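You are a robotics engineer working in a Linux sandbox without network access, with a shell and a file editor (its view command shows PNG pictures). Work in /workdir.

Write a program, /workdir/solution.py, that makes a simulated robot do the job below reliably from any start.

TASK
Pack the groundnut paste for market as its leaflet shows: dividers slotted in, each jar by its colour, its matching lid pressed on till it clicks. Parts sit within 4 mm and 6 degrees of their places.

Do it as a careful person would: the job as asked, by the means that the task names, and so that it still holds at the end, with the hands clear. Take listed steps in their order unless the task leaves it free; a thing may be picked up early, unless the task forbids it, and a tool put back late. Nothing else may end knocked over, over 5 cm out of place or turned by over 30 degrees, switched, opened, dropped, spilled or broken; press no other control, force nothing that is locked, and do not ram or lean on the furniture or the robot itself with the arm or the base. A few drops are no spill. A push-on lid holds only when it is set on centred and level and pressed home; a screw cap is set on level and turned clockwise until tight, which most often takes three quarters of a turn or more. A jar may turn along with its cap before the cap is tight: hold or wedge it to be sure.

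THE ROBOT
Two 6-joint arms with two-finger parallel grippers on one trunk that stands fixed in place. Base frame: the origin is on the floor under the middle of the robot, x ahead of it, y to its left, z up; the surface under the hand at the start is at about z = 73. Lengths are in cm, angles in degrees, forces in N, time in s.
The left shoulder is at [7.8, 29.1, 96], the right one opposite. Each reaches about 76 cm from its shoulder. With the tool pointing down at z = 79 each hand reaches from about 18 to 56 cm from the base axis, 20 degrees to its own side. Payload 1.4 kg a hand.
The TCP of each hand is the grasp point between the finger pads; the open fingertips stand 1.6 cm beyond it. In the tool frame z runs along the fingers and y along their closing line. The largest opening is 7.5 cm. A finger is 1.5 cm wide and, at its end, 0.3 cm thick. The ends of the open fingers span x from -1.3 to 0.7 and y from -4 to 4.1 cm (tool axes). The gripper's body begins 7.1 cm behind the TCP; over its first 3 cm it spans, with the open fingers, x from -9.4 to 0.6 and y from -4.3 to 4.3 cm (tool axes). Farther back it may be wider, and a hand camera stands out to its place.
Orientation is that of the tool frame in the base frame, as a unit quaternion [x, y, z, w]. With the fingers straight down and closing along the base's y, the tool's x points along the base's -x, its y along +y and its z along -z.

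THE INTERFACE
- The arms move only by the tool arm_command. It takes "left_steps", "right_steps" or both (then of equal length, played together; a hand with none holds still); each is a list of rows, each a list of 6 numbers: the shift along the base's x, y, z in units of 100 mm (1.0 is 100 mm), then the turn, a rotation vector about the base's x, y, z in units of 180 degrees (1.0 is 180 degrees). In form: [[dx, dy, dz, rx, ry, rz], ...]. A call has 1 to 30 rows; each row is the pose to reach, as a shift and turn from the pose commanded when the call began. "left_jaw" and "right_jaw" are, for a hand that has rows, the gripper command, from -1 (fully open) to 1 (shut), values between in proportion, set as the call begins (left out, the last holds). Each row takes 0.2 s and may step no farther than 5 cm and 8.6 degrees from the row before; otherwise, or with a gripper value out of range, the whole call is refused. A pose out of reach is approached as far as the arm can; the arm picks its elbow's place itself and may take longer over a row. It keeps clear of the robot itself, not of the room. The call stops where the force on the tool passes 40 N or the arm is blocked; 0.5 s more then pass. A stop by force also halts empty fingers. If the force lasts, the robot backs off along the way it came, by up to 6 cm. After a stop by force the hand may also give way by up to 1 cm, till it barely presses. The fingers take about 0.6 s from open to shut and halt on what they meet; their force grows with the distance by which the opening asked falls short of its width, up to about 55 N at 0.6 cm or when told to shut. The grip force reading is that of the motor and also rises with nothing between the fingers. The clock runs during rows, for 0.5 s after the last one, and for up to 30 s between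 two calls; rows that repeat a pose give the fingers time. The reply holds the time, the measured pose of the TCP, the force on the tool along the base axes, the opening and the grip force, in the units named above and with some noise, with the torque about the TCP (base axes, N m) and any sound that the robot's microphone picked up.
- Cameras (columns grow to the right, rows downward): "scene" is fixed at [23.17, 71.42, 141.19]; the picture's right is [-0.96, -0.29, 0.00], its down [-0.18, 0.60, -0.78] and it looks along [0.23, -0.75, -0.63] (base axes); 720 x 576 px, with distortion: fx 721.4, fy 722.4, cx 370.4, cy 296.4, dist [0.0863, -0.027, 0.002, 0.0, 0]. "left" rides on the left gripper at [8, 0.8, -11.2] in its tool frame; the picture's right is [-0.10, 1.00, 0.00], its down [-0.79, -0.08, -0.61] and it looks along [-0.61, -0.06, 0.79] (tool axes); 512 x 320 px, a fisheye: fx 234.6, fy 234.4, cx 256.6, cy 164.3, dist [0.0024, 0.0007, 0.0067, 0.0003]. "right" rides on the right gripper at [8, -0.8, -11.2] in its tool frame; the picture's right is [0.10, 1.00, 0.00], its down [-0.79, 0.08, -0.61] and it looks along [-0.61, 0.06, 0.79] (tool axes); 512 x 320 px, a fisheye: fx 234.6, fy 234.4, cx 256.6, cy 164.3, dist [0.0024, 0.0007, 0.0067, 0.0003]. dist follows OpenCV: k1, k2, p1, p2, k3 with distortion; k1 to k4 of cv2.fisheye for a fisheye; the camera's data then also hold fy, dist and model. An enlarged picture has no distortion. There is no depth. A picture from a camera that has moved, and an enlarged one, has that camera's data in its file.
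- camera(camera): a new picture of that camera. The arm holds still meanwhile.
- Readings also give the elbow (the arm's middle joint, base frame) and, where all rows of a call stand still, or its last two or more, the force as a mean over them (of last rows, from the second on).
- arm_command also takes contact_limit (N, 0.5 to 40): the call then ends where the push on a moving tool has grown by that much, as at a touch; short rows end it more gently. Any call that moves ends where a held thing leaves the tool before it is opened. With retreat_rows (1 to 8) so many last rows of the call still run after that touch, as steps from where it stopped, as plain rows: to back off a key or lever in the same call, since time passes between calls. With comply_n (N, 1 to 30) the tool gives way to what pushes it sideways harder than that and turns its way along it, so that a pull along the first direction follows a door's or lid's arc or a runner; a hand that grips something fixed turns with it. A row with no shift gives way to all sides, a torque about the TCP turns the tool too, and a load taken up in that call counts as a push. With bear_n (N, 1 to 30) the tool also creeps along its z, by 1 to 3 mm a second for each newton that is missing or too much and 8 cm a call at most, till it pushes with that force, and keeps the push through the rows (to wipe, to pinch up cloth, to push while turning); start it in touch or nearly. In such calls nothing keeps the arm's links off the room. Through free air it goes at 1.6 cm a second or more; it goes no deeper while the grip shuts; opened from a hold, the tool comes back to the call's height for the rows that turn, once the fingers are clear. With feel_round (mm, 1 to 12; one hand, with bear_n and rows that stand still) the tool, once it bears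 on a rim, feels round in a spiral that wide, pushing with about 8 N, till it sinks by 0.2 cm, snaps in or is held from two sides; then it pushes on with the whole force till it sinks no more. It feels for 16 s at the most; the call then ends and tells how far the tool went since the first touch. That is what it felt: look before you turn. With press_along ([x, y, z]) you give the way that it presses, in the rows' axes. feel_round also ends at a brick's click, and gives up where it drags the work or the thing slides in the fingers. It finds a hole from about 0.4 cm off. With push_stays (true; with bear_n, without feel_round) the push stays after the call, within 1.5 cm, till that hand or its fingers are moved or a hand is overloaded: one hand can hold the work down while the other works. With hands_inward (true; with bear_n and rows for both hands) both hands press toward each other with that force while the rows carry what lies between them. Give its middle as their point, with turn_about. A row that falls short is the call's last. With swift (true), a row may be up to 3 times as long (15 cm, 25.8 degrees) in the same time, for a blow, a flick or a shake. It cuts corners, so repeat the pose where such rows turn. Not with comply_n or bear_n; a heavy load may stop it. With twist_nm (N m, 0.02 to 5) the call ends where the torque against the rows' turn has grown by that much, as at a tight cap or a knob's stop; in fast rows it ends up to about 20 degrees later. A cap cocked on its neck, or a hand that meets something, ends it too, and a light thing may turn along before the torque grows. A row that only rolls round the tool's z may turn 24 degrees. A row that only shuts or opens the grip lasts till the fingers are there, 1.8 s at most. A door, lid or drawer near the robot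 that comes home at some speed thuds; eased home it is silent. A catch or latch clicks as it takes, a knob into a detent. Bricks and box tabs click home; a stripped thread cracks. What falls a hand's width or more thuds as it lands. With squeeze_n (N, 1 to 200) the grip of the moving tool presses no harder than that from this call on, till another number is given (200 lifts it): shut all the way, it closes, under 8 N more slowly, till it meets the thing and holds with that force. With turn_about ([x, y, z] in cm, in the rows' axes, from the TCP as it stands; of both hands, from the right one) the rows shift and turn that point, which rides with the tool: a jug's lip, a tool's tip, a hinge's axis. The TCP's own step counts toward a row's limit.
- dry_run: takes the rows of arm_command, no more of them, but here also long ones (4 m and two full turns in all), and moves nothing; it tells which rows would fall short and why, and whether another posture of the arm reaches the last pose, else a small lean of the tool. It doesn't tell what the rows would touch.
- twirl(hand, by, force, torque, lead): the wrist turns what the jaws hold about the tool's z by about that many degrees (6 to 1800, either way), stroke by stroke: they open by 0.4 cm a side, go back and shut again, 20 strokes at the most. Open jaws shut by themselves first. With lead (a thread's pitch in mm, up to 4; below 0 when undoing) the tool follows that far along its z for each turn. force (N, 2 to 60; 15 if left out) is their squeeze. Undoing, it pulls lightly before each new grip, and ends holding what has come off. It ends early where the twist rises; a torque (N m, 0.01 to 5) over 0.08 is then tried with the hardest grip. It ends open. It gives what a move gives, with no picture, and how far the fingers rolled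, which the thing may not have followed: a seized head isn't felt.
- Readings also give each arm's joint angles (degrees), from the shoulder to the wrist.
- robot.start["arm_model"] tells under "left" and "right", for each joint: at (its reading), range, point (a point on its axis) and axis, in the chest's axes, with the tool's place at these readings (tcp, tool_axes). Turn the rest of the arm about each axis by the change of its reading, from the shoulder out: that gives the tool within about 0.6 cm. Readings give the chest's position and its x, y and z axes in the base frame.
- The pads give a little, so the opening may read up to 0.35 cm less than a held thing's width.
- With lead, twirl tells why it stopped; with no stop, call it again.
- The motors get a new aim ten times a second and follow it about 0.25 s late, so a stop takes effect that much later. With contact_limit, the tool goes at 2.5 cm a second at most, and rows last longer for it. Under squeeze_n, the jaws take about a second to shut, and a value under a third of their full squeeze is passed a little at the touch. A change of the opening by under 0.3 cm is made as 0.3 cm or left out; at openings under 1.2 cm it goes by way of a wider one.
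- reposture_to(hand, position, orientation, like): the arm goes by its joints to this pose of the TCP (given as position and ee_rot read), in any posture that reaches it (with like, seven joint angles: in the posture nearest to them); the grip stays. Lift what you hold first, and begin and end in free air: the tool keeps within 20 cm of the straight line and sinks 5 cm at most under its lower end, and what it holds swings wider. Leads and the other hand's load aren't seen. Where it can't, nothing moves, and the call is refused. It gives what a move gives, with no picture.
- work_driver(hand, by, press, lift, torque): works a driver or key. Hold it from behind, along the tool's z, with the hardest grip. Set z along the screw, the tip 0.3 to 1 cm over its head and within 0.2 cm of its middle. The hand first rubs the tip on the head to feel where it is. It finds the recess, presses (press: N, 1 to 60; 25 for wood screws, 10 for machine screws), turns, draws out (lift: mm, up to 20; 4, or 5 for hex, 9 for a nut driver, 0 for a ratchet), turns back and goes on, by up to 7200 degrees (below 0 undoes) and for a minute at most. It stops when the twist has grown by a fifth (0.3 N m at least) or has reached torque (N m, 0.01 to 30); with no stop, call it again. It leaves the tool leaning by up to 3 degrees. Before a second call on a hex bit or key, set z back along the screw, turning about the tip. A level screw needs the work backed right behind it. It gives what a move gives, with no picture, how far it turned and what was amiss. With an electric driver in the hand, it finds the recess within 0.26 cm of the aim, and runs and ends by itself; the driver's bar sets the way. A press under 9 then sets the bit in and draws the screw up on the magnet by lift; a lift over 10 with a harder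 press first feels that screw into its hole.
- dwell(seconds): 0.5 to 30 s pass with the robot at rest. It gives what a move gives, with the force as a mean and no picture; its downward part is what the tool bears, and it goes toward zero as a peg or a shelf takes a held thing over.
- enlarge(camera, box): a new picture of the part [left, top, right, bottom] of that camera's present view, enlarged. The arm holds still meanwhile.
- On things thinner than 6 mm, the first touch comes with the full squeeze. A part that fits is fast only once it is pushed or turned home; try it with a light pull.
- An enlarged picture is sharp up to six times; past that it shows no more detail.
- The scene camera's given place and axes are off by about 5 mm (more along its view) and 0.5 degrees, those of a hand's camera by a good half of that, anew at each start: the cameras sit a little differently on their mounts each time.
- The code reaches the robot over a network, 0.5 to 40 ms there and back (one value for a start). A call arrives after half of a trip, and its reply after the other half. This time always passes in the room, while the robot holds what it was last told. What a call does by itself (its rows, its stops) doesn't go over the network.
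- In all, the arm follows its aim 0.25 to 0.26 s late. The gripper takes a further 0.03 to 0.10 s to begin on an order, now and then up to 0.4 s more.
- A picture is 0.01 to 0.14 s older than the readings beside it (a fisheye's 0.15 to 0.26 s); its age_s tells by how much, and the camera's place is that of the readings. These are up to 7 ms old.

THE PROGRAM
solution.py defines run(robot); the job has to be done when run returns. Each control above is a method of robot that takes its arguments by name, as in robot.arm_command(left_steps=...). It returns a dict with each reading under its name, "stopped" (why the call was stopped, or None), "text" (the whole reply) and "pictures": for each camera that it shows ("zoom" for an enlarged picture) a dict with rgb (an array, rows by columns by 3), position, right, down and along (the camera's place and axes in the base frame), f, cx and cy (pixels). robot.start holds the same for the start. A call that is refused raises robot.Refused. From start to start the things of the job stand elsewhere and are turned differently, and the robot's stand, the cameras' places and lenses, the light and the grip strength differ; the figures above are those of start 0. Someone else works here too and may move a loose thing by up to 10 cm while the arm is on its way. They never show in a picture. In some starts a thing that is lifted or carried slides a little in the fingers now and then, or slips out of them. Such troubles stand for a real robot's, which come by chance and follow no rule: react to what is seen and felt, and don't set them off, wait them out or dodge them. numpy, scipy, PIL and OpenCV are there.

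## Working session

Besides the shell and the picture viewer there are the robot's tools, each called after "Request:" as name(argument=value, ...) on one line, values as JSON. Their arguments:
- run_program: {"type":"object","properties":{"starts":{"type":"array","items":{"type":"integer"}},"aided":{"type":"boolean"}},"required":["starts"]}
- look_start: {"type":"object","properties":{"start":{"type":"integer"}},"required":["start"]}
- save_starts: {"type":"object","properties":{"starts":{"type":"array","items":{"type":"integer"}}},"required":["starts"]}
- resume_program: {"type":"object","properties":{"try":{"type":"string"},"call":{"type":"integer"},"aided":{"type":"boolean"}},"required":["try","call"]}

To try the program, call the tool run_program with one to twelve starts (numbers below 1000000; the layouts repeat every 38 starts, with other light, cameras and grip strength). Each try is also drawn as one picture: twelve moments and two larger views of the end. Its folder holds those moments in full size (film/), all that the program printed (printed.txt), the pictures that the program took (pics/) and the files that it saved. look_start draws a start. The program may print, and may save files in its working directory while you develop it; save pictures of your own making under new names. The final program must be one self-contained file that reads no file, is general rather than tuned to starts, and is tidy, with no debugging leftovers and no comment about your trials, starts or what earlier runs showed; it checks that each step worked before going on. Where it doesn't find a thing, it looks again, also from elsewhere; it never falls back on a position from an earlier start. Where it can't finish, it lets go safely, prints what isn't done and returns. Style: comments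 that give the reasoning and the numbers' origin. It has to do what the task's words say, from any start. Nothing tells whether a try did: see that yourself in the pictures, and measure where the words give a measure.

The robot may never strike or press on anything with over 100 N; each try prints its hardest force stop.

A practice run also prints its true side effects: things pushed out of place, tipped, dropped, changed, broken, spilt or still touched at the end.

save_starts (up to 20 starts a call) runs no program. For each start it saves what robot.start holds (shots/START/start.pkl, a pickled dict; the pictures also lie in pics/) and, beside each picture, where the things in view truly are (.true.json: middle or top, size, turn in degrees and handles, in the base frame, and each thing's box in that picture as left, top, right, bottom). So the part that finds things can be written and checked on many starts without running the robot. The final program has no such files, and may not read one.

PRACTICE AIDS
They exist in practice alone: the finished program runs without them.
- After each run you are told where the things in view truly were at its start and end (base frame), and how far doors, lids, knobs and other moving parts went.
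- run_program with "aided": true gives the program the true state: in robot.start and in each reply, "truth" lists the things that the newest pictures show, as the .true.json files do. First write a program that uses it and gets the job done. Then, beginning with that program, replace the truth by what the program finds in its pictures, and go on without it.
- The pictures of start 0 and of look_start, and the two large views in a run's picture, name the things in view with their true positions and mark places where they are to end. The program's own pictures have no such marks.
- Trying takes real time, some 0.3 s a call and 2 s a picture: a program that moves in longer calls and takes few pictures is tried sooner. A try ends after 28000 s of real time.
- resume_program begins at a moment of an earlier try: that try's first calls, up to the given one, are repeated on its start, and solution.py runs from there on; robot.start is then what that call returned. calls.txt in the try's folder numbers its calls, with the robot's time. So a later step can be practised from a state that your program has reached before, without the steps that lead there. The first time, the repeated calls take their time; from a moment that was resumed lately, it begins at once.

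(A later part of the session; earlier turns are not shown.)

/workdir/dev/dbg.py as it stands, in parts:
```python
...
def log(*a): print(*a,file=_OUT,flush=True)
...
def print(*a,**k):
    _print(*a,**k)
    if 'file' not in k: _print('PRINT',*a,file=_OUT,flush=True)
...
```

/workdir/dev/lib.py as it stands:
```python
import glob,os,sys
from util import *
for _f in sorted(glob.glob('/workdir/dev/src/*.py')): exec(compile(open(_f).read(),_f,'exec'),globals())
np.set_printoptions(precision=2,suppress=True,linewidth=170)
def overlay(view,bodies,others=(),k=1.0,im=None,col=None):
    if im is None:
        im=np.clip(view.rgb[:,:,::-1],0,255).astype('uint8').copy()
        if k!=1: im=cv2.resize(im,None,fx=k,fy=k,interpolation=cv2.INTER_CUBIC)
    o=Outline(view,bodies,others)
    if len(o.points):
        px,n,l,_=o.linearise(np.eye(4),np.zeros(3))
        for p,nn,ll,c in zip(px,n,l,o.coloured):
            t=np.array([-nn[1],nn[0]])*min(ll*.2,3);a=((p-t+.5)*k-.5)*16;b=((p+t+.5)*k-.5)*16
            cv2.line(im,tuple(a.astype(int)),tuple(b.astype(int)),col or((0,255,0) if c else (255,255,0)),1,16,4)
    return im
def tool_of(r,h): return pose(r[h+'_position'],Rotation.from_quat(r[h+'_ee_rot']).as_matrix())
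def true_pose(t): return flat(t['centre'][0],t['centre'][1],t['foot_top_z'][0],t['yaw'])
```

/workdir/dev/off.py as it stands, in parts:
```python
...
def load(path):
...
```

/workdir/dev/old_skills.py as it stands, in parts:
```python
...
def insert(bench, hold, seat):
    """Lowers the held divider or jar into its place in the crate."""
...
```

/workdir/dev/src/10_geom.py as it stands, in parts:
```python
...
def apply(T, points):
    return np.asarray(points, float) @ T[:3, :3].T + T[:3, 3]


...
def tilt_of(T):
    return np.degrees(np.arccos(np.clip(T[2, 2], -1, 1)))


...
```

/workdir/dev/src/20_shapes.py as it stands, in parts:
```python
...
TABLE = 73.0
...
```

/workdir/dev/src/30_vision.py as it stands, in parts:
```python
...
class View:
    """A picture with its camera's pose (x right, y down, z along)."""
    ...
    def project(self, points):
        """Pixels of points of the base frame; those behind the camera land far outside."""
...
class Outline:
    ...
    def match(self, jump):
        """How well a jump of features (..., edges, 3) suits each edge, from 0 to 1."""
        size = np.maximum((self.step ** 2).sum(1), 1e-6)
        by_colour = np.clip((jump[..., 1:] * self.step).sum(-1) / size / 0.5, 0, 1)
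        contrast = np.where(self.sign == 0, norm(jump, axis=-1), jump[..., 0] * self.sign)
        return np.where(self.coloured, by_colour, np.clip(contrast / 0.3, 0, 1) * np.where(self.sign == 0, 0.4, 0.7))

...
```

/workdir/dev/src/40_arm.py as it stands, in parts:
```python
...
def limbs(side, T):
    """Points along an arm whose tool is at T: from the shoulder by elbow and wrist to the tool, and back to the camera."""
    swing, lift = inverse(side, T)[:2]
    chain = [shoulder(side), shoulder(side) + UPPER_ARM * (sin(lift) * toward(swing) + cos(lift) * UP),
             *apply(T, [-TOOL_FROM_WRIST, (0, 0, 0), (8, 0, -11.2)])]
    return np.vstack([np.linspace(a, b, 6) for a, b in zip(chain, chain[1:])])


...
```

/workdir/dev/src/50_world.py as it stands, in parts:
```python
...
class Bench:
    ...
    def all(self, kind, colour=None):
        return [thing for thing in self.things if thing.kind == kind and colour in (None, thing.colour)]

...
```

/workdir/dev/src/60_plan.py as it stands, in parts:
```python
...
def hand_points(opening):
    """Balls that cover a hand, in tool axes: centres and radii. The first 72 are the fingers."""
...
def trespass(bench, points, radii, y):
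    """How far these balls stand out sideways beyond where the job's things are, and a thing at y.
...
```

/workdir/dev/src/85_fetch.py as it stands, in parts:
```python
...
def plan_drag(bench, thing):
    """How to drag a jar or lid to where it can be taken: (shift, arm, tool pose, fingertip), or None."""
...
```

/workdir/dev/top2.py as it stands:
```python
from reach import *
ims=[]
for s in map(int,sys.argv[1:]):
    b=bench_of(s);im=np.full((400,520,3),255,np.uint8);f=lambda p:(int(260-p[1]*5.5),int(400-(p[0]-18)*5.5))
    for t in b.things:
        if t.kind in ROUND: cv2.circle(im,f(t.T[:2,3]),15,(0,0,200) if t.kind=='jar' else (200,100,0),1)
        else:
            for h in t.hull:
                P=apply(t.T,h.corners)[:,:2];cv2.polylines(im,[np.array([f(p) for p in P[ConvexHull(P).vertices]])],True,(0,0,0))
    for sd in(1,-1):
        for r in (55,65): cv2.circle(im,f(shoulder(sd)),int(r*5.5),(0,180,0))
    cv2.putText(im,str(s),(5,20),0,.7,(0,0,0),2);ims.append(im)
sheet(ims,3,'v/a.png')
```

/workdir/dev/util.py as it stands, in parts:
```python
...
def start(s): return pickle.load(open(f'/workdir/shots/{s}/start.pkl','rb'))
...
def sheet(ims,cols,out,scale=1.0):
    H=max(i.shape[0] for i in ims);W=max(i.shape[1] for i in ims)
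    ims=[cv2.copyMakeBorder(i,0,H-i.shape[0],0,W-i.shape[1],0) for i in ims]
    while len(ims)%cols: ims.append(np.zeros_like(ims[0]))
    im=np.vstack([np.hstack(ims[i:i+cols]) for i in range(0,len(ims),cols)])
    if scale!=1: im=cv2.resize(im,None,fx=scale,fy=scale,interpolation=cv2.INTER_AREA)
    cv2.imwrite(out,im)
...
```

```bash
cd /workdir/dev; cat src/70_survey.py
```

```text
# ---------------------------------------------------------------------------
# Getting about, and surveying the bench
# ---------------------------------------------------------------------------

# A lidded jar in the crate stands 7.5 cm high, and a plain move may sag by 1 cm.
CRUISE = TABLE + 9.2
# Things of the neighbouring benches stand up to 21 cm high.
ALOFT = TABLE + 28
# High places to look from, each for either arm: how far before the crate, how far
# from it toward the arm's own side, and the lean.
LOOKOUTS = ((24, 12, -8), (4, 16, 8), (13, 3, 0))
MORE_LOOKOUTS = ((14, 24, 0), (24, 0, -15), (0, 5, 15))
COLOURS = ("red", "yellow")


def lowest(arm, tool):
    """The height of the lowest point of a hand and its load; over the robot's slab the hand counts as lower."""
    points, radii = hand_points(arm.opening)
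    x, _, z = apply(tool, points).T - radii
    low = (z - (x < SLAB_X + 1) * (SLAB_Z + 1 - CRUISE)).min()
    if arm.held:
        low = min(low, apply(tool @ arm.grip, arm.held.hull[0].corners)[:, 2].min())
    return low


def travel(arm, goal, **options):
    """Up, over everything in a straight line, and down to the goal."""
    start, poses = arm.aim, []
    joints = inverse(arm.side, start), inverse(arm.side, goal)
    for t in np.linspace(0, 1, 13):
        # The wrist turns as its joints would, so it never passes their limits.
        R = forward(arm.side, joints[0] + t * (joints[1] - joints[0]))[:3, :3]
        T = pose(between(start, goal, t)[:3, 3], R)
        # Between a high and a low place, most of the way is gone high.
        T[2, 3] = min(start[2, 3] + 4 * t * max(0, goal[2, 3] - start[2, 3]),
                      max(start[2, 3], goal[2, 3]), goal[2, 3] + 4 * (1 - t) * max(0, start[2, 3] - goal[2, 3]))
        poses.append(raised(T, max(0, CRUISE - lowest(arm, T))))
    arm.glide(poses + [goal], **options)


def within_reach(arm, goal):
    """A pose to look from, drawn back toward the shoulder as far as the arm needs."""
    while arm.slack(goal) < 6 and norm((goal[:3, 3] - shoulder(arm.side))[:2]) > 35:
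        goal = shifted(goal, unit((shoulder(arm.side) - goal[:3, 3]) * [1, 1, 0]))
    return goal


def park(arm):
    """To the side and high, out of the other arm's way and mostly out of the scene camera's."""
    goal = pose((26, 38 * arm.side, ALOFT), DOWN)
    if gap(arm.aim, goal)[0] > 3:
        travel(arm, goal)


def call_up(bench, arm):
    """Only one arm works at a time."""
    for other in bench.arms:
        if other is not arm:
            park(other)


def lookouts(bench, arms, spots):
    """Views of the bench from one high place after another."""
    for arm, (x, y, tilt) in itertools.product(arms, spots):
        call_up(bench, arm)
        middle = bench.crate.T[:3, 3] if bench.crate else (50, 0)
        travel(arm, within_reach(arm, pose((max(21, middle[0] - x), middle[1] + y * arm.side, ALOFT), attitude(0, tilt))))
        yield Overview(arm.look(wide=True))


def search_views(bench, first):
    """Ever more views for a search: from this arm, the other, further places, and the scene camera."""
    arms = sorted(bench.arms, key=lambda arm: arm is not first)
    yield from lookouts(bench, arms, LOOKOUTS)
    yield from lookouts(bench, arms, MORE_LOOKOUTS)
    park(arms[1])
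    yield Overview(View(bench.robot.camera(camera="scene")["pictures"]["scene"]))


def spot_crate(bench, overviews):
    """Finds the crate by pictures whose camera may yet be some degrees off."""
    crate, best = bench.crate or Thing("crate", flat(0, 0, TABLE)), (0.55, None)
    packed = bench.family(crate)[1:]
    for overview in overviews:
        for _, T in overview.propose([crate])[:2]:
            inside = [(T @ inv(crate.T) @ thing.T, thing.solids) for thing in packed]
            fit = Fit([overview.view], [(T, CRATE)] + inside, [], T[:3, 3] + RIM * UP, spread([2.0, 2.0, 3.0], 1.5))
            note("spot crate", fit)
            if fit.count > 100 and fit.score > best[0]:
                best = fit.score, fit.motion @ T
        if best[0] > 0.66:
            break
    if best[1] is None:
        raise Trouble("the crate is not to be seen")
    if not bench.crate:
        bench.crate = crate
        bench.things.append(crate)
    bench.put_crate(upright(best[1]))
    bench.loosen_crate(2.5, 4.0)


def overhead(bench, arm, thing, swing=0, tilt=10):
    """A picture from so close above a thing that the crate would just fit in."""
    call_up(bench, arm)
    middle = upright(thing.T)[:3, 3]
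    heading = bearing(middle - shoulder(arm.side)) + swing
    goal = within_reach(arm, pose(middle + 15 * UP - (4 + tilt / 3) * toward(heading), attitude(heading, tilt)))
    travel(arm, goal)
    arm.ease(goal, fade=10)
    return arm.look()


def nearest_arm(bench, thing):
    """The arm to look at a thing with; a hand that holds something can't let the other one by."""
    return min(bench.arms, key=lambda arm: (not arm.held, norm(thing.T[:3, 3] - shoulder(arm.side))))


def crate_views(bench):
    """Three views into the crate, each placed by the crate as it shows there."""
    arm, views, seen = nearest_arm(bench, bench.crate), [], []
    for swing in (-50, 0, 50):
        views.append(overhead(bench, arm, bench.crate, swing, 0))
        bench.sight_crate(views[-1], arm)
        seen.append(bench.crate.T)
    return [view.carried(T @ inv(bench.crate.T), []) for view, T in zip(views, seen)]


def inspect(bench, things):
    """Measures how these things stand in the crate."""
    views = crate_views(bench)
    for thing in things:
        if thing.kind in LENGTH:
            # Its slots let it do no more than stand too high, at one end or both.
            axes = np.kron(np.eye(2), thing.T[:3, :3])
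            fit, _ = best_fit(views, [(thing.T, thing.solids)], bench.bodies(thing), thing.T[:3, 3],
                              [axes @ spread([0, 10 * lift, 0], [0.06, 0.06, lift]) for lift in (0.05, 0.3, 0.8)], 0.55)
            note(str(thing), fit)
            if fit.score < 0.3:
                raise Lost(thing)
            thing.T = fit.motion @ thing.T
        elif thing.kind == "jar":
            bench.sight(views, thing, 0.2, lean=0.3, lift=0.05)
        elif thing.kind == "capped":
            # Only the lid's rim is sharp enough for this, and its height is known.
            place = bench.crate.T @ thing.seat
            fit = Fit(views, [(place, thing.solids[-1:])], bench.bodies(thing) + [(place, thing.solids[:-1])],
                      place[:3, 3], spread(0, [0.25, 0.25, 0.02]))
            note("lid of " + str(thing), fit)
            if fit.score < 0.2:
                raise Lost(thing)
            thing.T = fit.motion @ place
    note("inspect", bench)


def calibrate(bench, arm):
    """Looks at the crate from three sides, which tells the arm's joint offsets and its camera's mount."""
    for _ in range(3):
        views = [overhead(bench, arm, bench.crate, swing, tilt) for swing, tilt in ((0, 10), (-50, 25), (50, 5))]
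        arm.find_mount(views)
        try:
            for view in views:
                bench.sight_crate(view, arm)
            note("calibrated", arm, bench)
            return
        except Lost:
            spot_crate(bench, search_views(bench, arm))
    raise Lost(bench.crate)


def rack_load(rack):
    """The three dividers as they stand in a full rack."""
    return [Thing(kind, rack.T @ flat(0, y, RACK_FLOOR), carrier=rack)
            for kind, y in (("long", RACK_PITCH), ("short", 0), ("short", -RACK_PITCH))]


def sightings(bench, overview, family):
    """Where a view shows the first of these things, with the others in it: (evidence, pose)."""
    thing, found = family[0], []
    for likeness, T in overview.propose(family):
        foot = T[:3, 3] + 1.5 * UP
        sight_line = foot + np.outer(np.arange(12), unit(overview.view.T[:3, 3] - foot))
        if thing.kind == "leaflet":
            return [(likeness, T)]
        # What seems to stand in or behind another thing is its label, or a drawing on the leaflet.
        if distance(sight_line, bench.things).min() > 0.5:
            fit = Fit([overview.view], [(T @ inv(thing.T) @ member.T, member.solids) for member in family],
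                      bench.bodies(), foot, spread([1, 1, 0 if thing.kind in ROUND else 3], 0.6))
            note("find " + str(thing), fit)
            T = flat(*(fit.motion @ T)[:2, 3], T[2, 3], yaw_of(fit.motion @ T))
            # Chance likenesses score up to about 0.45, and true ones about 0.7.
            if fit.score > 0.42 and fit.count > 15 and all(gap(T, other)[0] > 4 for _, other in found):
                found.append((likeness * min(1, (fit.score - 0.4) / 0.25), T))
    return found


def locate(bench, models, count, known, more):
    """The `count` best attested places of things like these families, as (kind, pose).

    It takes all known views, and as many more as it needs.
    """
    def weight(place):
        return sum(evidence ** 2 for evidence, _, _ in place)

    def near(T, places):
        return [place for place in places if norm((place[0][2] - T)[:2, 3]) < (4.5 if models[0][0].colour else 10)]

    places, chosen = [[] for _ in models], []
    for number, overview in enumerate(itertools.chain(known, more), 1):
        for family, own in zip(models, places):
            for evidence, T in sightings(bench, overview, family):
                if not near(T, own):
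                    own.append([(0, None, T)])
                place = near(T, own)[0]
                place.append((evidence, family[0].kind, T))
                place.sort(key=lambda sighting: -sighting[0])
        chosen = []
        for place in sorted(sum(places, []), key=weight, reverse=True):
            if not near(place[0][2], chosen):
                chosen.append(place)
        note("places", models[0][0], [(round(weight(p), 2), p[0][1][0] + str(len(p) - 1), p[0][2][:2, 3]) for p in chosen])
        if number >= len(known) and len(chosen) >= count and weight(chosen[count - 1]) > 0.5:
            break
    if len(chosen) < count:
        raise Trouble(f"a {models[0][0]} is not to be seen")
    return [place[0][1:] for place in chosen[:count]]


def survey(bench):
    """Makes the map: first the crate, by which the arms are calibrated, then all the rest."""
    right = bench.arms[1]
    at_start = [Overview(View(bench.robot.start["pictures"][name])) for name in ("left", "right", "scene")]
    spot_crate(bench, itertools.chain(at_start, search_views(bench, right)))
    known = []
    for arm in bench.arms[::-1]:
        calibrate(bench, arm)
        known += lookouts(bench, [arm], LOOKOUTS)

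    def more(views=lookouts(bench, bench.arms, MORE_LOOKOUTS)):
        for overview in views:
            known.append(overview)
            yield overview

    for kind, colour in [("leaflet", None), ("rack", None)] + list(itertools.product(("jar", "lid"), COLOURS)):
        model = Thing(kind, flat(0, 0, TABLE), colour)
        family = [model] + (rack_load(model) if kind == "rack" else [])
        # The leaflet's foot is too far for the hands' low cameras to place it well.
        views = (at_start[-1:], itertools.chain(known, more())) if kind == "leaflet" else (list(known), more())
        for _, T in locate(bench, [family], 3 if kind in ROUND else 1, *views):
            thing = Thing(kind, T, colour)
            bench.things += [thing] + (rack_load(thing) if kind == "rack" else [])
    bench.crate.home = upright(bench.crate.T)
    bench.zone = np.array([thing.T[:2, 3] for thing in bench.things if thing.kind != "leaflet"])
    note("map", bench)


def find_again(bench, thing):
    """A thing has been moved or dropped. Those like it can't be told from it, so all are sought."""
    arm = nearest_arm(bench, thing)
    if thing is bench.crate:
        spot_crate(bench, search_views(bench, arm))
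        bench.sight_crate(overhead(bench, arm, thing), arm)
        return
    if norm(thing.T[:2, 3] - bench.crate.T[:2, 3]) < CRATE_X and thing.carrier in (None, bench.crate):
        with contextlib.suppress(Lost):
            bench.sight(crate_views(bench), thing, 0.6, lean=3, lift=1.5)
            thing.carrier = bench.crate
            return
        thing.carrier = thing.seat = None
    thing = thing.carrier or thing
    if thing.kind in LENGTH:
        raise Trouble(f"the {thing} has fallen out of its slots")
    sought, models = bench.loose(thing.kind, thing.colour), [bench.family(thing)]
    if thing.kind in ("jar", "fallen"):
        # A dropped jar may stand, or lie on the table or on the crate's rim.
        sought = bench.loose("jar", thing.colour) + bench.loose("fallen", thing.colour)
        models = [[Thing(kind, flat(0, 0, TABLE + z), thing.colour)] for kind, z in (("jar", 0), ("fallen", 0), ("fallen", RIM))]
    with bench.only([other for other in bench.things if other not in sought and other.carrier not in sought]):
        views = search_views(bench, arm)
        places = locate(bench, models, len(sought), list(itertools.islice(views, len(LOOKOUTS))), views)
    for other, (kind, T) in zip(sought, places):
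        bench.move(other, T)
        other.become(kind, T)
```

```bash
cd /workdir/dev; cat reach.py; (time python3 dry.py) 2>&1 | cut -c1-230
```

```text
from lib import *
class FB:
    pass
class FR:
    def __init__(s,st): s.start=st
def bench_of(s):
    b=Bench(FR(start(s)))
    for t in truth(s):
        T=true_pose(t);n=t['name']
        if 'crate' in n: b.crate=Thing('crate',T);b.things.append(b.crate)
        elif 'divider' in n: b.things.append(Thing(n.split()[0],T))
        elif 'paste jar' in n: b.things.append(Thing('jar',T,'red' if 'crunchy' in n else 'yellow'))
        elif 'lid' in n: b.things.append(Thing('lid',T,'red'))
    d=[t for t in b.things if t.kind in('long','short')];m=np.mean([t.T[:3,3] for t in d],0)
    b.things.append(Thing('rack',flat(m[0],m[1],TABLE,yaw_of(d[0].T))))
    return b
def sig(h):
    out=''
    for n in ('left','right'):
        t=[k[1] for k in h if k[0].name==n]
        out+=f'{n[0].upper()}{min(t)}' if t else ''
    return out or '--'
if __name__=='__main__':
  for s in range(38):
    b=bench_of(s);C=b.crate.T
    o=f'{s:2d} ({C[0,3]:.0f},{C[1,3]:.0f},{yaw_of(C):.0f}) n{len(b.things)} '
    for k in ('long','short','jar','lid'):
        o+=k[0]+':'+','.join(sig(best_holds(b,t,t.T,TAKE[k])) for t in b.things if t.kind==k)+' '
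    o+='| '
    t=Thing('long',C);o+=sig(best_holds(b,t,C@flat(0,0,FLOOR),1.8))+' '
    t=Thing('short',C);o+=','.join(sig(best_holds(b,t,C@flat(x,0,FLOOR,90),1.8)) for x in(-3.3,3.3))+' '
    t=Thing('lid',C,'red');o+=','.join(sig(best_holds(b,t,C@flat(x,y,FLOOR+5),6.2)) for y in (3.3,-3.3) for x in(-6.6,0,6.6))
    print(o)
0 l26 l19 l12 l26 l32 l19 l26 l19 l19 r26 r32 l19 r12 r19 r26 t15
1 r12 r12 r12 l37 r26 r32 r19 l26 l19 r26 r19 r19 r41 r12 r19 t16
2 [shift[-1 0]0r12] FAIL Trouble('a long divider is out of reach') t5
3 l19 l12 r12 l19 l26 l32 l19 l12 l26 l19 r26 r19 r26 r19 r12 t17
4 l12 l12 l12 [fetch[59 3][1.1]l32]> l12 l19 l19 l19 l12 l19 l26 l19 l19 r32 l19 r19 t20
5 l12 l12 l12 l26 l19 l19 l32 l19 l19 r37 l19 r12> l19 r32 l26 r26 t18
6 [rack[4 0]l12] l19 r19 l12 l19 l19 l12 l12 l19 l19 r19 r26 l19 r12 r19 l12 t21
7 r26 r19 r12 [drag[ 69 -15][ 1 -7]r34] r37 l49 r26 l32 r19 l41 r41 r32 r26 r26 r19 r19 t19
8 l12 r19 l12 l12 l12 l19 l19 l12 l19 r26 r12> l12 l19 r19 l26 l19 t20
9 [shift[-1 1]8l12] l26 r26 l19 l57 l32 l26 l41 l26 l19 r32 r41 l26 r26 r26 r53> l19 t27
10 l12 l12 l12 l19 l19 l26 l26 l12 l19 l19 r32 r26 r45> l12 l19 r12 t18
11 l19 l26 r12 l26 l19 l19 r32 l26 l12 r-3> l26 r26 r19 r32 r19 l12 t21
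12 l12 l12 l12 l26 l19 l19 l12 l26 l19 r37 r19> l26 l19 r26 r32 l19 t18
13 l19 l26 l12 [fetch[70 8][5.7]l49]> l37 l32 l26 l37 l19 l19 r37 r53 l26 r26 r32 r49> l12 t18
14 l12 l12 l5 l19 l12 l19 l12 l19 l19 r32 l26 l19 r19 l26 l19 t17
15 [shift[-4 -2]-24r19] l19 r32 r26 l12> l37> r32 r26 l26 l12> r45 l37 l26 r32 r26 r19 r45 r37 r32 t57
16 r12 l19 r12 l26 r19 r26 l19 l26 r19 r19 r12 r12 r26 r12 r12 t15
17 r12 l19 r12 r26 l26 r19 l37 r12 l19 r19 r12 r19 r12 r5 r19 t17
18 l19 l19 l12 [drag[ 75 -24][-9 3]r51] [fetch[68 -2][6.1]r49]> l32 l26 l26 l19 l53> r26 l19 r32 r19> l26 l26 r26 r32 l19 t40
19 r12 r12 r12 r32 l26 r32 r32 r12 l19 r19 r12 r12 r26 r19 r12 t16
20 l12 r12 l12 [fetch[60 5][1.1]l32]> l12 l12 l19 l12 l19 l19 r19 l12 l19 r26 l12 r19 t21
21 r19 l12 l12 l26 l19 l19 l19 l12 l19 l19 r26 r19 r26 r19 r12 t16
22 [rack[4 0]r12] l12 r12 r12 r12 l19 l19 l19 l19 r19 r26 r12 l19 r12 r12 FAIL Trouble('a yellow lid is out of reach') t197
23 l26 l19 l12 l26 r41 l19 l26 l19 l19 r32 r26 l26 r19 r26 r12 t15
24 [shift[-4 -2]-16l19] l26 r32 r26 [drag[ 77 -18][-7 0]r51] l12> r32 l32 l19 r45 l32 l19 r32 r26 r26 r45 r12> r12> l32 l19 t51
25 [shift[-4 2]24r12] r19 l32 l26 l45 r32 l45 l49 l26 r19 r41 r26 r19 r19> l32 r26 r12 t47
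26 [shift[-1 -1]-16l26] r41 l26 l32 [drag[76 12][-5 9]l51] [shift[-4 -2]-8l26] [drag[75 -3][ -2 -10]r51] l32 l37 l41 l19 l26 l45> r26 r12> l32 r53 r37 r45> l19 r37 r26 t56
27 l19 l26 r12 l26 l19 l12 r32 l19 l12 l26 r26 r19 r32 r19 r12 t17
28 l12 l12 l12 l19 l19 l26 l19 l19 l19 l19 r26 r19 r41 r12 r12 t18
29 l19 r12 r12 r19 l26 l19 r19 l19 l19 r12 r19 l26 r12 r5 r19 t16
30 l19 l19 l12 l37 l26 l26 l26 l19 l19 r49 r12> l26 l26 r32 l19 r45> l19 t18
31 [shift[-4 1]0l12] l19 l12 l12 [drag[70 2][ -7 -11]r56] l32 l19 l26 l37 l12 l19 r32 r19> l26 l19 r19 r26 r41 t38
32 [rack[4 0]l19] r12 r12 r12 r19 r26 l26 r19 l32 l19 r12 r12 r19 r12 r12 r12 t17
33 [shift[-4 2]0l19] l26 l26 l19 [drag[ 77 -16][-4 1]r51] l37 l32 l26 l41 l19 l19 r41 l32 r12> l26 r32 l19 r53> l12 t44
34 l12 r12 l12 l26 l12 l19 l12 l26 r19 r12 l19 r32 r12 r12 r19 t19
35 l19 l12 l12 l32 l19 l26 l26 l12 l19 r32 r41 l26 r19 r26 l32 t20
36 [shift[-4 -1]0r12] r19 r12 r19 l26 l45 l12> r26 l49> r19 l26 l19 r37 r26 r19 r12 r45> r12 r19 t38
37 l12 r19 l12 l37 l19 l19 l12 l19 l19 r26 l32 l12 r12 r19 l12 t18

real	9m10.477s
user	17m54.627s
sys	0m0.221s
```

```bash
cd /workdir/dev; cat lib.py | head -40; python3 top2.py 2 22 26 15 24 25 31 33 36; cat src/20_shapes.py
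```

```text
import glob,os,sys
from util import *
for _f in sorted(glob.glob('/workdir/dev/src/*.py')): exec(compile(open(_f).read(),_f,'exec'),globals())
np.set_printoptions(precision=2,suppress=True,linewidth=170)
def overlay(view,bodies,others=(),k=1.0,im=None,col=None):
    if im is None:
        im=np.clip(view.rgb[:,:,::-1],0,255).astype('uint8').copy()
        if k!=1: im=cv2.resize(im,None,fx=k,fy=k,interpolation=cv2.INTER_CUBIC)
    o=Outline(view,bodies,others)
    if len(o.points):
        px,n,l,_=o.linearise(np.eye(4),np.zeros(3))
        for p,nn,ll,c in zip(px,n,l,o.coloured):
            t=np.array([-nn[1],nn[0]])*min(ll*.2,3);a=((p-t+.5)*k-.5)*16;b=((p+t+.5)*k-.5)*16
            cv2.line(im,tuple(a.astype(int)),tuple(b.astype(int)),col or((0,255,0) if c else (255,255,0)),1,16,4)
    return im
def tool_of(r,h): return pose(r[h+'_position'],Rotation.from_quat(r[h+'_ee_rot']).as_matrix())
def true_pose(t): return flat(t['centre'][0],t['centre'][1],t['foot_top_z'][0],t['yaw'])

# ---------------------------------------------------------------------------
# The things of the job. Their sizes were measured in enlarged pictures.
# ---------------------------------------------------------------------------

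TABLE = 73.0
# The crate: x runs along it, y toward its red wall, z up from the table.
CRATE_X, CRATE_Y, RIM = 10.7, 7.4, 4.6
WALL, LINER, FLOOR, SLOT = 0.6, 0.5, 0.8, 0.8
CROSS_X = 3.3           # the short dividers' slots lie this far from the middle
CELL_X, CELL_Y = 6.6, 3.3
# Dividers: x runs along them, z up from their lower edge.
LONG, SHORT, BOARD, BOARD_H = 20.0, 13.4, 0.6, 3.6
LENGTH = {"long": LONG, "short": SHORT}
RACK_PITCH, RACK_FLOOR = 4.2, 0.8
JAR_R, JAR_H, NECK_R, FOIL_R, SHOULDER, LABEL = 2.7, 6.2, 2.35, 2.17, 4.95, (1.3, 4.55)
LID_R, LID_H = 2.7, 1.6
# A fallen jar: x runs toward its mouth, z up from what it lies on. This is the jar's own frame in that one.
LYING = pose((-JAR_H / 2, 0, JAR_R), turn(1, 90))
LID_SEAT = 5.0          # a lid that is home has its lower edge at the jar's shoulder
# The leaflet is an A3 sheet that leans back by 30 degrees; x runs away from the robot.
LEAFLET_Y, LEAFLET_BACK, LEAFLET_H = 21.0, 15.0, 26.0
# The arms stand on a slab; dry runs gave its front and its top, and how wide a berth a shoulder needs.
SLAB_X, SLAB_Z, SHOULDER_R = 16.7, 84.7, 7.0

# Each stuff's colour as log(R/G) and log(G/B): these hardly change with the
# light, and only the difference between two stuffs is ever used.
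STUFFS = {
    "table": (0.28, 0.10), "wood": (0.30, 0.35), "pale": (0.20, 0.30), "red": (1.15, -0.15),
    "yellow": (0.25, 1.45), "paste": (0.48, 0.75), "foil": (0.0, -0.15), "dark": (0.0, -0.15),
    "paper": (0.0, -0.1), "hidden": (0.0, 0.0),
}
STUFF_ID = {name: i for i, name in enumerate(STUFFS)}
CHROMA = np.array(list(STUFFS.values()))


def crate_shape():
    x, y, zs = CRATE_X - WALL, CRATE_Y - WALL, (FLOOR, RIM)
    parts = [box((-CRATE_X, CRATE_X), (-CRATE_Y, CRATE_Y), (0, FLOOR), "wood", 0.05)]
    for s, paint in ((1, "red"), (-1, "yellow")):
        parts.append(box((-CRATE_X, CRATE_X), (s * y, s * CRATE_Y), zs, paint, 0.05))
        parts.append(box((s * x, s * CRATE_X), (-y, y), zs, "wood", 0.05))
        for xs in ((-x, -CROSS_X - SLOT / 2), (-CROSS_X + SLOT / 2, CROSS_X - SLOT / 2), (CROSS_X + SLOT / 2, x)):
            parts.append(box(xs, (s * (y - LINER), s * y), zs, "wood", 0.1))
        for ys in ((LINER - y, -SLOT / 2), (SLOT / 2, y - LINER)):
            parts.append(box((s * (x - LINER), s * x), ys, zs, "wood", 0.1))
    return parts


def divider_shape(length, stuff="pale"):
    """The long one is notched twice from above, a short one once from below."""
    ys, half, end = (-BOARD / 2, BOARD / 2), BOARD_H / 2, length / 2
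    notches, whole, cut, side = ((-CROSS_X, CROSS_X), (0, half), (half, BOARD_H), 1) if length == LONG else \
        ((0,), (half, BOARD_H), (0, half), -1)
    stops = [-end] + [x + s * SLOT / 2 for x in notches for s in (-1, 1)] + [end]
    teeth = [box(xs, ys, cut, stuff, seam=-side) for xs in zip(stops[::2], stops[1::2])]
    return [box((-end, end), ys, whole, stuff, seam=side)] + teeth


def jar_shape(colour):
    return [Drum(JAR_R, (0, LABEL[0]), "paste", bevel=(0.15, 0)), Drum(JAR_R, LABEL, colour),
            Drum(JAR_R, (LABEL[1], SHOULDER), "paste", bevel=(0, 0.2)),
            Drum(NECK_R, (SHOULDER, JAR_H - 0.01), "paste", bevel=(0, 0.2)),
            Drum(FOIL_R, (JAR_H - 0.01, JAR_H), "paste", "foil")]


def lid_shape(colour):
    return [Drum(LID_R, (0, LID_H), colour, bevel=(0.05, 0.1))]


def capped_shape(colour):
    return jar_shape(colour)[:3] + [Drum(LID_R, (LID_SEAT, LID_SEAT + LID_H), colour, bevel=(0.05, 0.1))]


def rack_shape():
    rails = [box((-5, 5), (k * RACK_PITCH + s * 0.4, k * RACK_PITCH + s * 0.9), (RACK_FLOOR, 1.8), "table")
             for k in (-1, 0, 1) for s in (-1, 1)]
    return [box((-5, 5), (-5.5, 5.5), (0, RACK_FLOOR), "table")] + rails


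CRATE = crate_shape()
SLAB_MASK = box((0, SLAB_X + 0.6), (-60, 60), (TABLE, SLAB_Z), "hidden")
LEAFLET = [Block([(x, s * LEAFLET_Y, z) for x, z in ((0, 0), (LEAFLET_BACK, 0), (LEAFLET_BACK, LEAFLET_H))
                  for s in (-1, 1)], "paper")]
SHAPES = {"crate": lambda _: CRATE, "leaflet": lambda _: LEAFLET, "rack": lambda _: rack_shape(),
          "long": lambda _: divider_shape(LONG), "short": lambda _: divider_shape(SHORT),
          "jar": jar_shape, "lid": lid_shape, "capped": capped_shape,
          # The foil of a lying jar mirrors the brown table.
          "fallen": lambda colour: [Placed(LYING, solid) for solid in jar_shape(colour)[:4]],
          # Only for planning: a piece of the crate's wall, and the room that all jars will take up.
          "wall": lambda _: [], "load": lambda _: []}
ROUND = ("jar", "lid", "capped")
# Plainer solids, for keeping clear of things.
HULLS = {
    "crate": [box((-CRATE_X, CRATE_X), (-CRATE_Y, CRATE_Y), (0, FLOOR), "wood")]
    + [box((-CRATE_X, CRATE_X), (s * CRATE_Y, s * (CRATE_Y - WALL - LINER)), (0, RIM), "wood") for s in (-1, 1)]
    + [box((s * CRATE_X, s * (CRATE_X - WALL - LINER)), (-CRATE_Y, CRATE_Y), (0, RIM), "wood") for s in (-1, 1)],
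    "leaflet": LEAFLET,
    "rack": [box((-5, 5), (-5.5, 5.5), (0, 1.8), "wood")],
    "long": [box((-LONG / 2, LONG / 2), (-BOARD / 2, BOARD / 2), (0, BOARD_H), "pale")],
    "short": [box((-SHORT / 2, SHORT / 2), (-BOARD / 2, BOARD / 2), (0, BOARD_H), "pale")],
    "jar": [Drum(JAR_R, (0, JAR_H), "paste")],
    "fallen": [Placed(LYING, Drum(JAR_R, (0, JAR_H), "paste"))],
    "lid": [Drum(LID_R, (0, LID_H), "paste")],
    "capped": [Drum(JAR_R, (0, LID_SEAT + LID_H), "paste")],
    "wall": [box((-1, 1), (-0.5, 0.5), (0, RIM), "wood")],
    "load": [box((-CELL_X - JAR_R, CELL_X + JAR_R), (-CELL_Y - JAR_R, CELL_Y + JAR_R), (0, FLOOR + LID_SEAT + LID_H), "paste")],
}


def finger_shape(side, stuff, grow=0.0):
    """A finger in tool axes with its pad on the plane y = 0, as a tip and a root.

    Each level gives z, the far end of the finger along x, and its thickness. A mask
    is grown all round, except for the gap through which a divider's far end shows.
    """
    levels = [(1.55, -0.4, 0.25, -1), (-1.3, -3.1, 0.8, 0), (-5.3, -8.0, 2.4, 2.7), (-6.4, -9.2, 2.4, 2.7)]
    rings = [[(x, side * y, z + (grow if z > 0 else 0)) for x in (0.65 + grow, back - grow) for y in (inner * grow, thick + grow)]
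             for z, back, thick, inner in levels]
    return [Block(rings[0] + rings[1], stuff), Block(rings[1] + rings[2] + rings[3], stuff)]


PINCH = (0.0, 0.0, 0.8)     # where the pads meet what they hold
FINGERS = {side: finger_shape(side, "dark") for side in (-1, 1)}
FINGER_MASKS = {side: finger_shape(side, "hidden", 0.15) for side in (-1, 1)}
PALM_MASK = [box((-9.4, 0.9), (-6.4, 6.4), (-25, -6.0), "hidden")]


def hand_mask(tool, opening):
    """The bodies by which a hand hides things from its own camera."""
    return [(tool, PALM_MASK)] + [(tool @ pose((0, s * opening / 2, 0)), FINGER_MASKS[s]) for s in (-1, 1)]
```

View /workdir/dev/v/a.png

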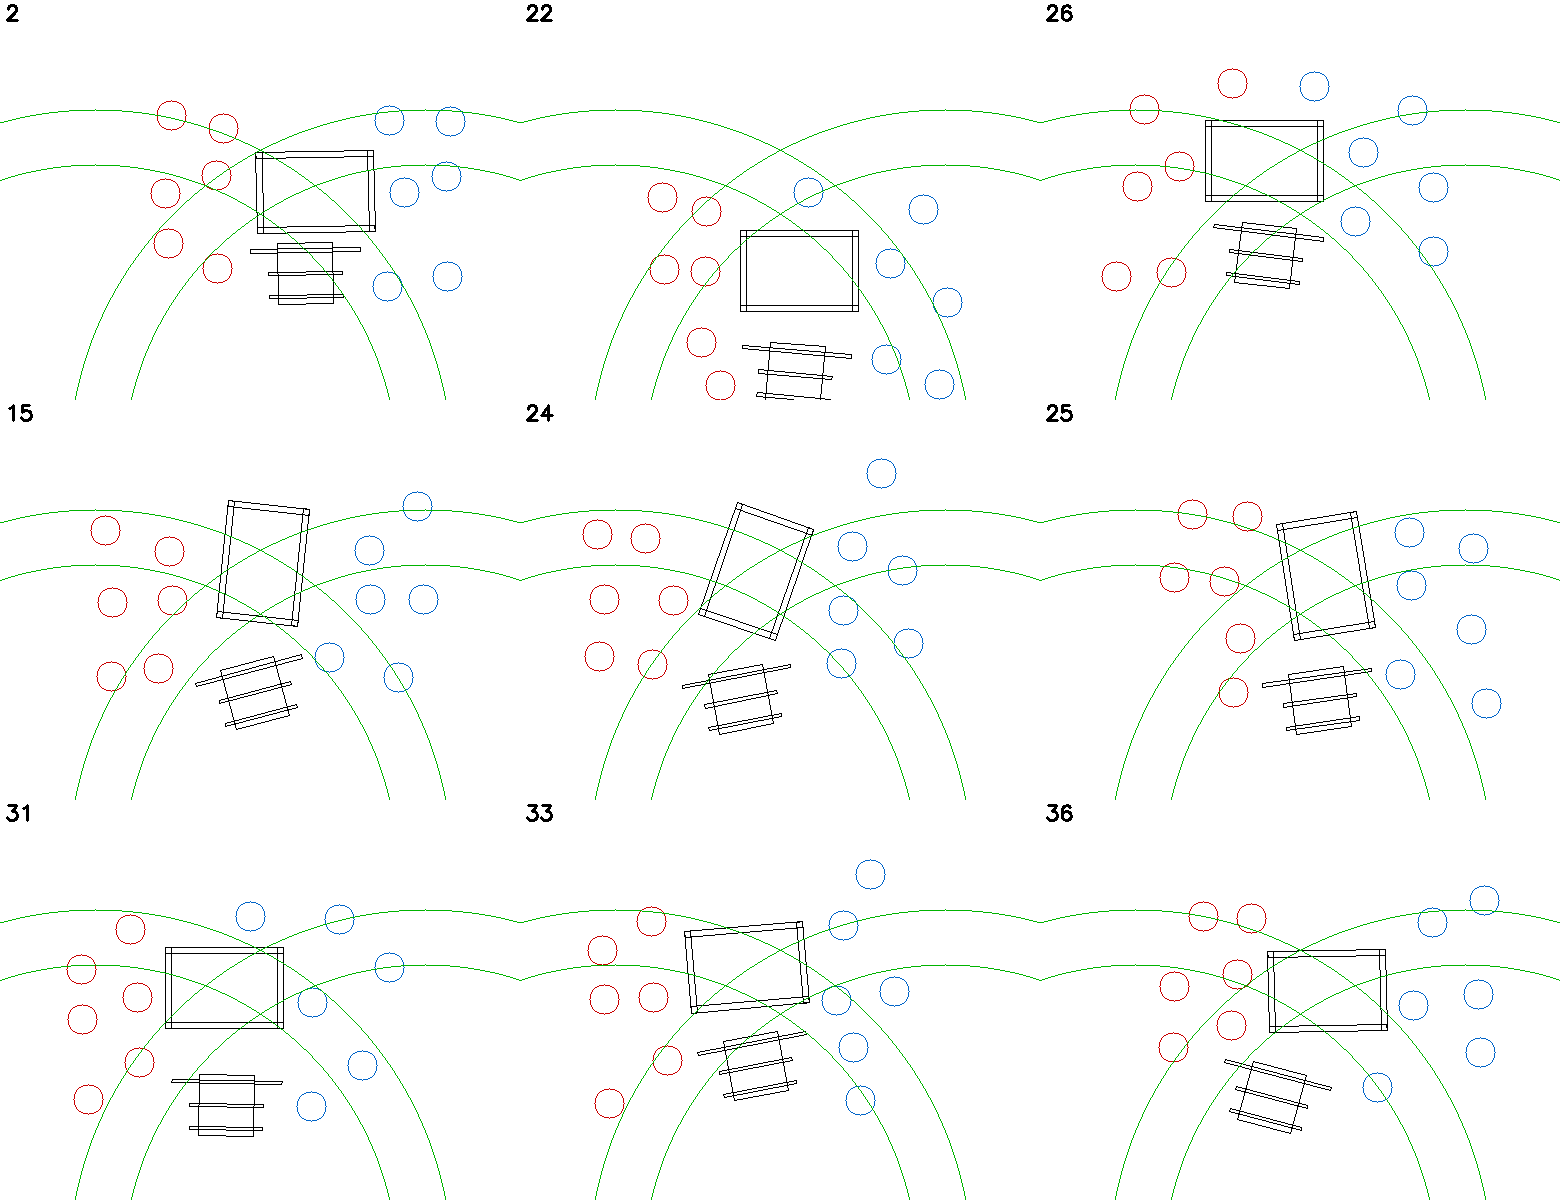

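```bash
cd /workdir/dev; cat > t_dr.py <<'E'
from off import *
lib.note=lambda *a:None
b=load('/workdir/runs/047_start18/s736.pkl')
print(b.zone[:,1].min())
t=min(b.all('lid'),key=lambda t:-t.T[0,3]);print(t.T[:3,3])
shift,arm,tool,tip=plan_drag(b,t)
pts,r=hand_points(0)
P=apply(tool,pts);i=np.argsort(P[:,1]-r)[:6];print(shift,180-tilt_of(tool),P[i],r[i]);print(trespass(b,P,r,t.T[1,3]))
print(limbs(arm.side,tool)[::3])
print(arm.offsets)
E
python3 t_dr.py; python3 - <<'E'
import cv2,json,numpy as np
import sys;sys.path.insert(0,'/workdir/dev')
from lib import *
ims=[]
for s in (18,30,36,13,24,33):
    st=start(s);v=View(st['pictures']['scene'])
    xs=np.arange(95,20,-0.15);ys=np.arange(0,-60,-0.15)
    P=np.stack(np.meshgrid(xs,ys,indexing='ij'),-1);P=np.concatenate([P,np.full(P.shape[:2]+(1,),TABLE)],-1)
    px=v.project(P.reshape(-1,3));px=px[0] if isinstance(px,tuple) else px
    px=px.reshape(P.shape[:2]+(2,)).astype('f4')
    im=cv2.remap(np.clip(v.rgb,0,255).astype('uint8')[:,:,::-1].copy(),px[...,0],px[...,1],cv2.INTER_CUBIC)
    for y in range(0,-60,-10): cv2.line(im,(int(-y/.15),0),(int(-y/.15),10),(255,255,255));cv2.putText(im,str(y),(int(-y/.15),22),0,.4,(255,255,255))
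    cv2.putText(im,str(s),(5,490),0,.7,(255,255,255),2);ims.append(im)
sheet(ims,3,'/workdir/dev/v/a.png')
E
```

```text
-24.292182751953824
[ 75.96 -21.65  72.91]
[-13.   0.   0.] 56.0 [[ 64.53 -27.68  82.44]
 [ 63.66 -27.47  81.11]
 [ 64.82 -23.44  81.96]
 [ 71.55 -21.47  82.3 ]
 [ 70.54 -21.23  80.77]
 [ 76.24 -21.71  75.01]] [2.  2.  1.2 0.6 0.6 0.1]
1.383122636135738
[[  6.   -30.    96.  ]
 [ 21.24 -25.8   97.09]
 [ 31.39 -23.01  97.82]
 [ 49.78 -17.94  90.24]
 [ 62.05 -14.56  85.19]
 [ 69.78 -18.34  79.5 ]
 [ 74.94 -20.86  75.7 ]
 [ 68.6  -24.79  79.25]]
[ 1.43 -0.02 -0.05 -2.39  0.63  3.18]
```

View /workdir/dev/v/a.png

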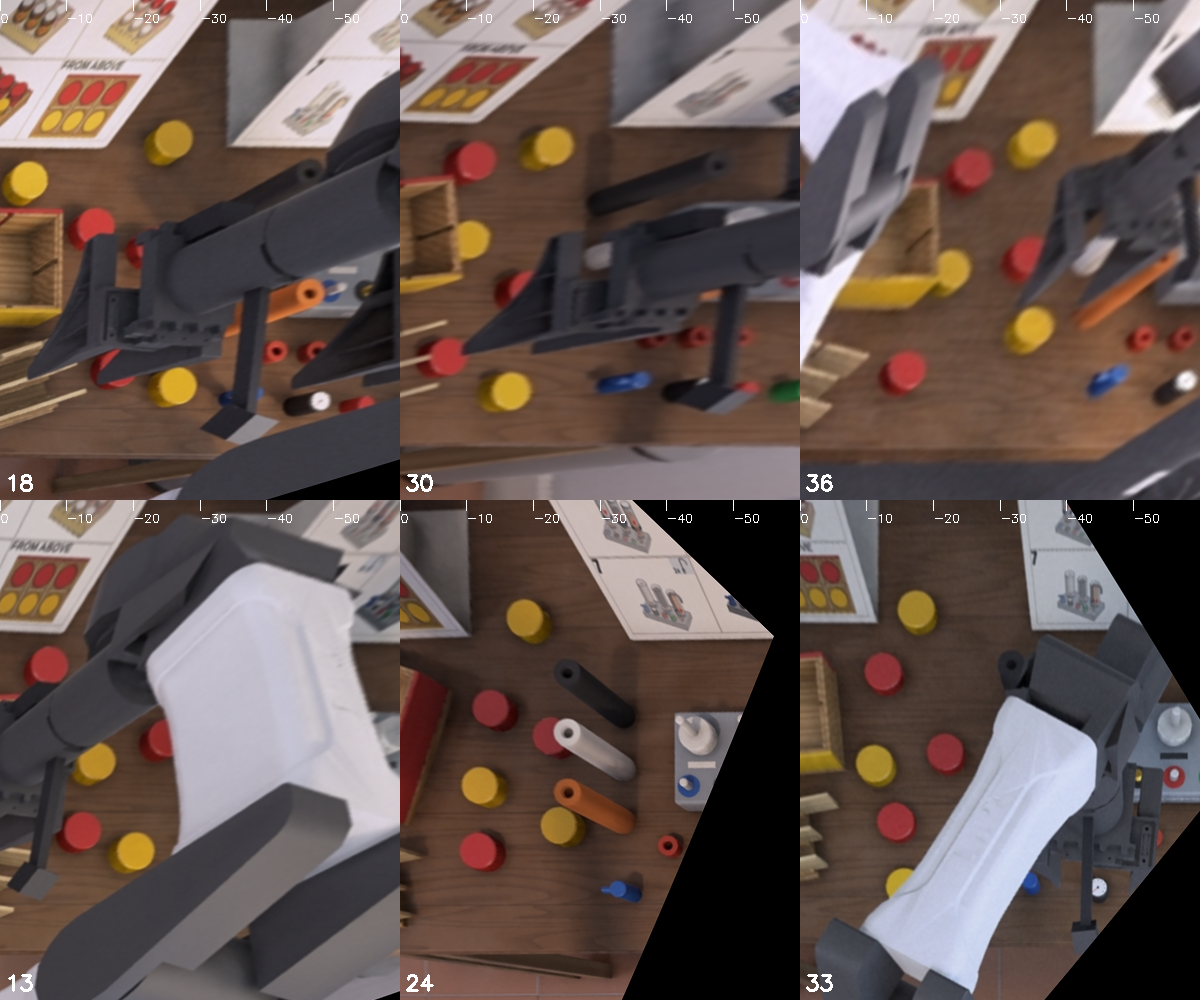

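```bash
cd /workdir/dev; cat > t_g.py <<'E'
import glob,pickle,re,numpy as np,os
np.set_printoptions(precision=1,suppress=True,linewidth=200)
for r in sorted(glob.glob('/workdir/runs/04[67]_*')):
    L=open(r+'/log.txt').read().split('\n');o=[]
    for i,l in enumerate(L):
        if re.match('PLAN (red|yellow)',l):
            m=re.search(r'\[ *([-\d. ]+)\]$',L[i+1])
            if m and 'crate' not in L[i+1]:
                v=np.array(m.group(1).split(),float);o.append(f'{v[3]:.1f},{v[4]:.1f}')
    S=sorted(glob.glob(r+'/s[0-9]*.pkl'),key=lambda f:int(f.split('/s')[-1][:-4]))
    a,b=[pickle.load(open(f,'rb'))['state'] for f in (S[0],S[-1])]
    print(r[-7:],' '.join(o));print('    ',a[:12],'\n    ',b[:12])
E
python3 t_g.py
```

```text
start21 0.6,-0.4 0.7,-0.3 0.6,-0.5 -0.3,-0.1 -0.1,0.0 -0.1,-0.1 0.2,-0.2 1.3,-1.2 2.3,-3.1 0.1,-0.4 0.3,0.4 -0.2,0.2 -0.4,-0.2
     [-2.8 -0.9  0.2 -5.4  1.7  0.9 -3.2  0.5  0.1  2.   0.   0.1] 
     [-3.3 -0.7  0.7 -6.   2.1  0.9 -3.6  0.6 -0.2  2.2 -0.   0. ]
start23 2.0,-0.4 0.8,0.2 0.6,-0.2 -0.4,-0.2 -0.1,0.1 -0.2,0.1 1.6,-0.9 0.0,-0.4 1.3,-0.9 0.3,-1.2 -0.6,-0.1 -0.3,0.1 -0.1,0.4
     [ 0.2 -0.2  0.6  1.1 -2.1  0.8 -1.4  0.4  0.8  3.8 -0.2 -0.5] 
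     [ 0.1  0.1  0.2  1.  -2.2  0.3 -1.7  1.  -0.3  4.8 -0.  -1.1]
start27 1.2,0.0 2.7,-1.4 3.0,-1.0 -0.1,0.2 0.2,-0.3 -0.2,0.3 1.4,-1.8 1.1,-1.9 -0.2,0.0 0.1,0.3 -0.2,-0.4 -0.4,0.3
     [-1.  -0.4  0.4 -2.8 -1.7  0.9 -2.2  0.1  0.3  2.5 -0.9  2.6] 
     [-1.3 -0.2  0.1 -2.7 -1.5  0.5 -2.2  0.2  0.3  2.8 -1.2  2. ]
start28 0.6,0.2 -0.1,0.0 -0.0,0.5 -0.2,0.0 0.3,-0.1 -0.1,0.1 0.1,0.4 0.2,-0.4 0.9,0.1 -0.1,-0.3 1.5,-1.8 0.0,-0.2 -0.3,0.1 -0.0,-0.4
     [ 0.9  0.  -0.3 -0.7 -0.9  0.9 -0.1 -0.1  0.1 -1.6  0.6  4.2] 
     [ 1.  -0.4  0.6 -0.8 -1.2  1.  -0.2 -0.  -0.2 -1.2  1.   4.5]
start29 0.1,0.4 0.2,0.4 -0.1,0.4 -0.3,-0.5 -0.2,-0.2 0.0,0.2 0.1,0.3 0.3,0.2 0.0,0.1 -0.2,-0.1 -0.1,0.1 -0.1,0.4
     [ 0.8  0.4 -0.7  0.8  0.5  2.   0.2 -0.4  0.1 -1.3  1.2  0.5] 
     [ 1.1  0.3 -0.5  1.2 -0.1  2.1  0.2 -0.3  0.3 -1.8  1.2  0.7]
start30 2.8,-1.9 2.3,-0.7 0.7,0.2 -0.1,0.1 -0.4,-0.1 -0.2,-0.1 0.5,-1.2 2.0,-2.1 0.2,-0.5 -0.5,-0.5 0.1,0.2 0.1,0.4 -0.3,0.0 -0.1,-0.6 -0.2,-0.1
     [-0.6 -0.3 -0.2 -1.5  0.3  1.4 -1.7  0.5 -0.7  1.1  1.  -1.9] 
     [-0.6 -0.4  0.3 -1.8  0.2  1.4 -1.7  0.1 -0.1  1.3  1.  -2.5]
start18 0.5,0.5 0.3,-0.1 -0.2,0.9 -0.1,-0.6 -0.0,-0.1 1.4,0.1 -0.2,0.0 0.1,0.4 0.1,0.1 0.5,1.4 0.0,0.5 0.1,-0.1 -0.2,-0.3 1.8,1.9 0.2,1.0 0.0,-0.4 0.2,0.1 6.4,2.4 2.1,-0.2 -0.1,-0.1 -0.3,-0.6
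     [ 0.4  0.4 -0.6  1.8  3.1 -0.1  1.1 -0.2  0.1 -2.1  0.9  3. ] 
     [ 0.7  0.2 -0.   1.7  3.2 -0.4  1.5  0.2 -0.4 -2.   0.7  3.3]
start20 0.6,0.3 0.3,-0.2 0.2,-0.4 -0.2,0.0 0.1,0.1 0.7,-0.4 0.3,-0.0 -0.2,-0.5 0.5,-0.2 0.0,0.2 -0.4,0.4 0.8,-0.1 -0.2,0.0
     [ 1.3 -0.2 -0.2 -1.9 -2.3  0.7 -0.4 -0.5  0.8 -3.3  1.   2.1] 
     [ 1.6 -0.4  0.6 -1.7 -2.5  0.8 -0.2 -0.4  1.  -3.3  1.2  2. ]
start26 
     [-1.7 -0.6  0.1 -3.6  0.4 -2.  -2.   0.6 -0.9  1.1 -1.1 -0. ] 
     [-1.8 -1.6  2.  -4.6  0.5 -2.  -1.9  0.6 -0.9  1.2 -1.1 -0.2]
start34 0.1,0.4 -0.3,0.2 -0.1,1.3 -0.1,0.0 -0.1,-0.0 -0.1,0.2 -0.1,0.9 0.2,0.5 -0.1,0.2 -0.3,-0.0 0.0,0.0 0.1,0.1
     [ 0.   0.  -0.3 -0.6  1.5  3.3  0.4 -0.1  0.3 -1.7 -1.4  0.8] 
     [ 0.3 -0.5  0.7 -0.8  1.2  3.4  0.7  0.  -0.2 -1.3 -1.2  1. ]
start35 0.8,0.3 -0.6,1.9 0.3,0.8 -0.3,0.3 -0.4,-0.4 -0.3,-0.4 -0.1,0.9 0.4,0.3 -0.1,-0.7 -0.1,0.2 -0.2,0.2 -0.2,-0.1 0.1,0.3
     [ 1.3  0.9 -0.5  5.7 -0.3  1.3  1.1 -0.2  1.3  1.4 -1.6  4.4] 
     [ 1.6  0.9 -0.5  6.4 -0.4  0.7  1.5  0.6  0.1  2.4 -1.6  3.8]
start36 0.8,0.1 0.3,0.9 0.9,0.7 0.1,0.8 -0.1,1.1 -0.0,0.4 -0.1,0.5 -0.1,-0.1 -0.1,0.7 -0.7,-0.5 0.4,0.3 -0.4,0.3 -0.0,-0.1 0.0,-0.6 -0.1,0.0 0.1,0.4
     [ 0.6  0.2  0.2  2.  -0.3 -5.1  0.1  0.   0.2  0.9  0.4  1.4] 
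     [ 0.8  0.9 -0.9  2.6 -0.4 -7.1  0.1 -0.   0.3  1.   0.2 -0.4]
start37 0.5,0.3 -1.1,0.8 -0.8,1.0 0.0,-0.2 -0.1,0.0 0.0,-0.1 0.1,0.6 -0.0,1.4 0.2,-0.1 -0.3,0.3 -0.1,-0.1 -0.2,0.2 0.1,0.1 0.1,0.0 -0.1,0.0 0.1,0.1 -0.0,-0.0
     [ 1.4  0.4 -0.4  1.8 -2.2 -4.9  0.9 -0.   0.2 -0.3 -0.7  0.3] 
     [ 2.  -0.   0.4  1.5 -2.3 -5.1  1.2  0.6 -0.6  0.  -0.5  0.4]
```

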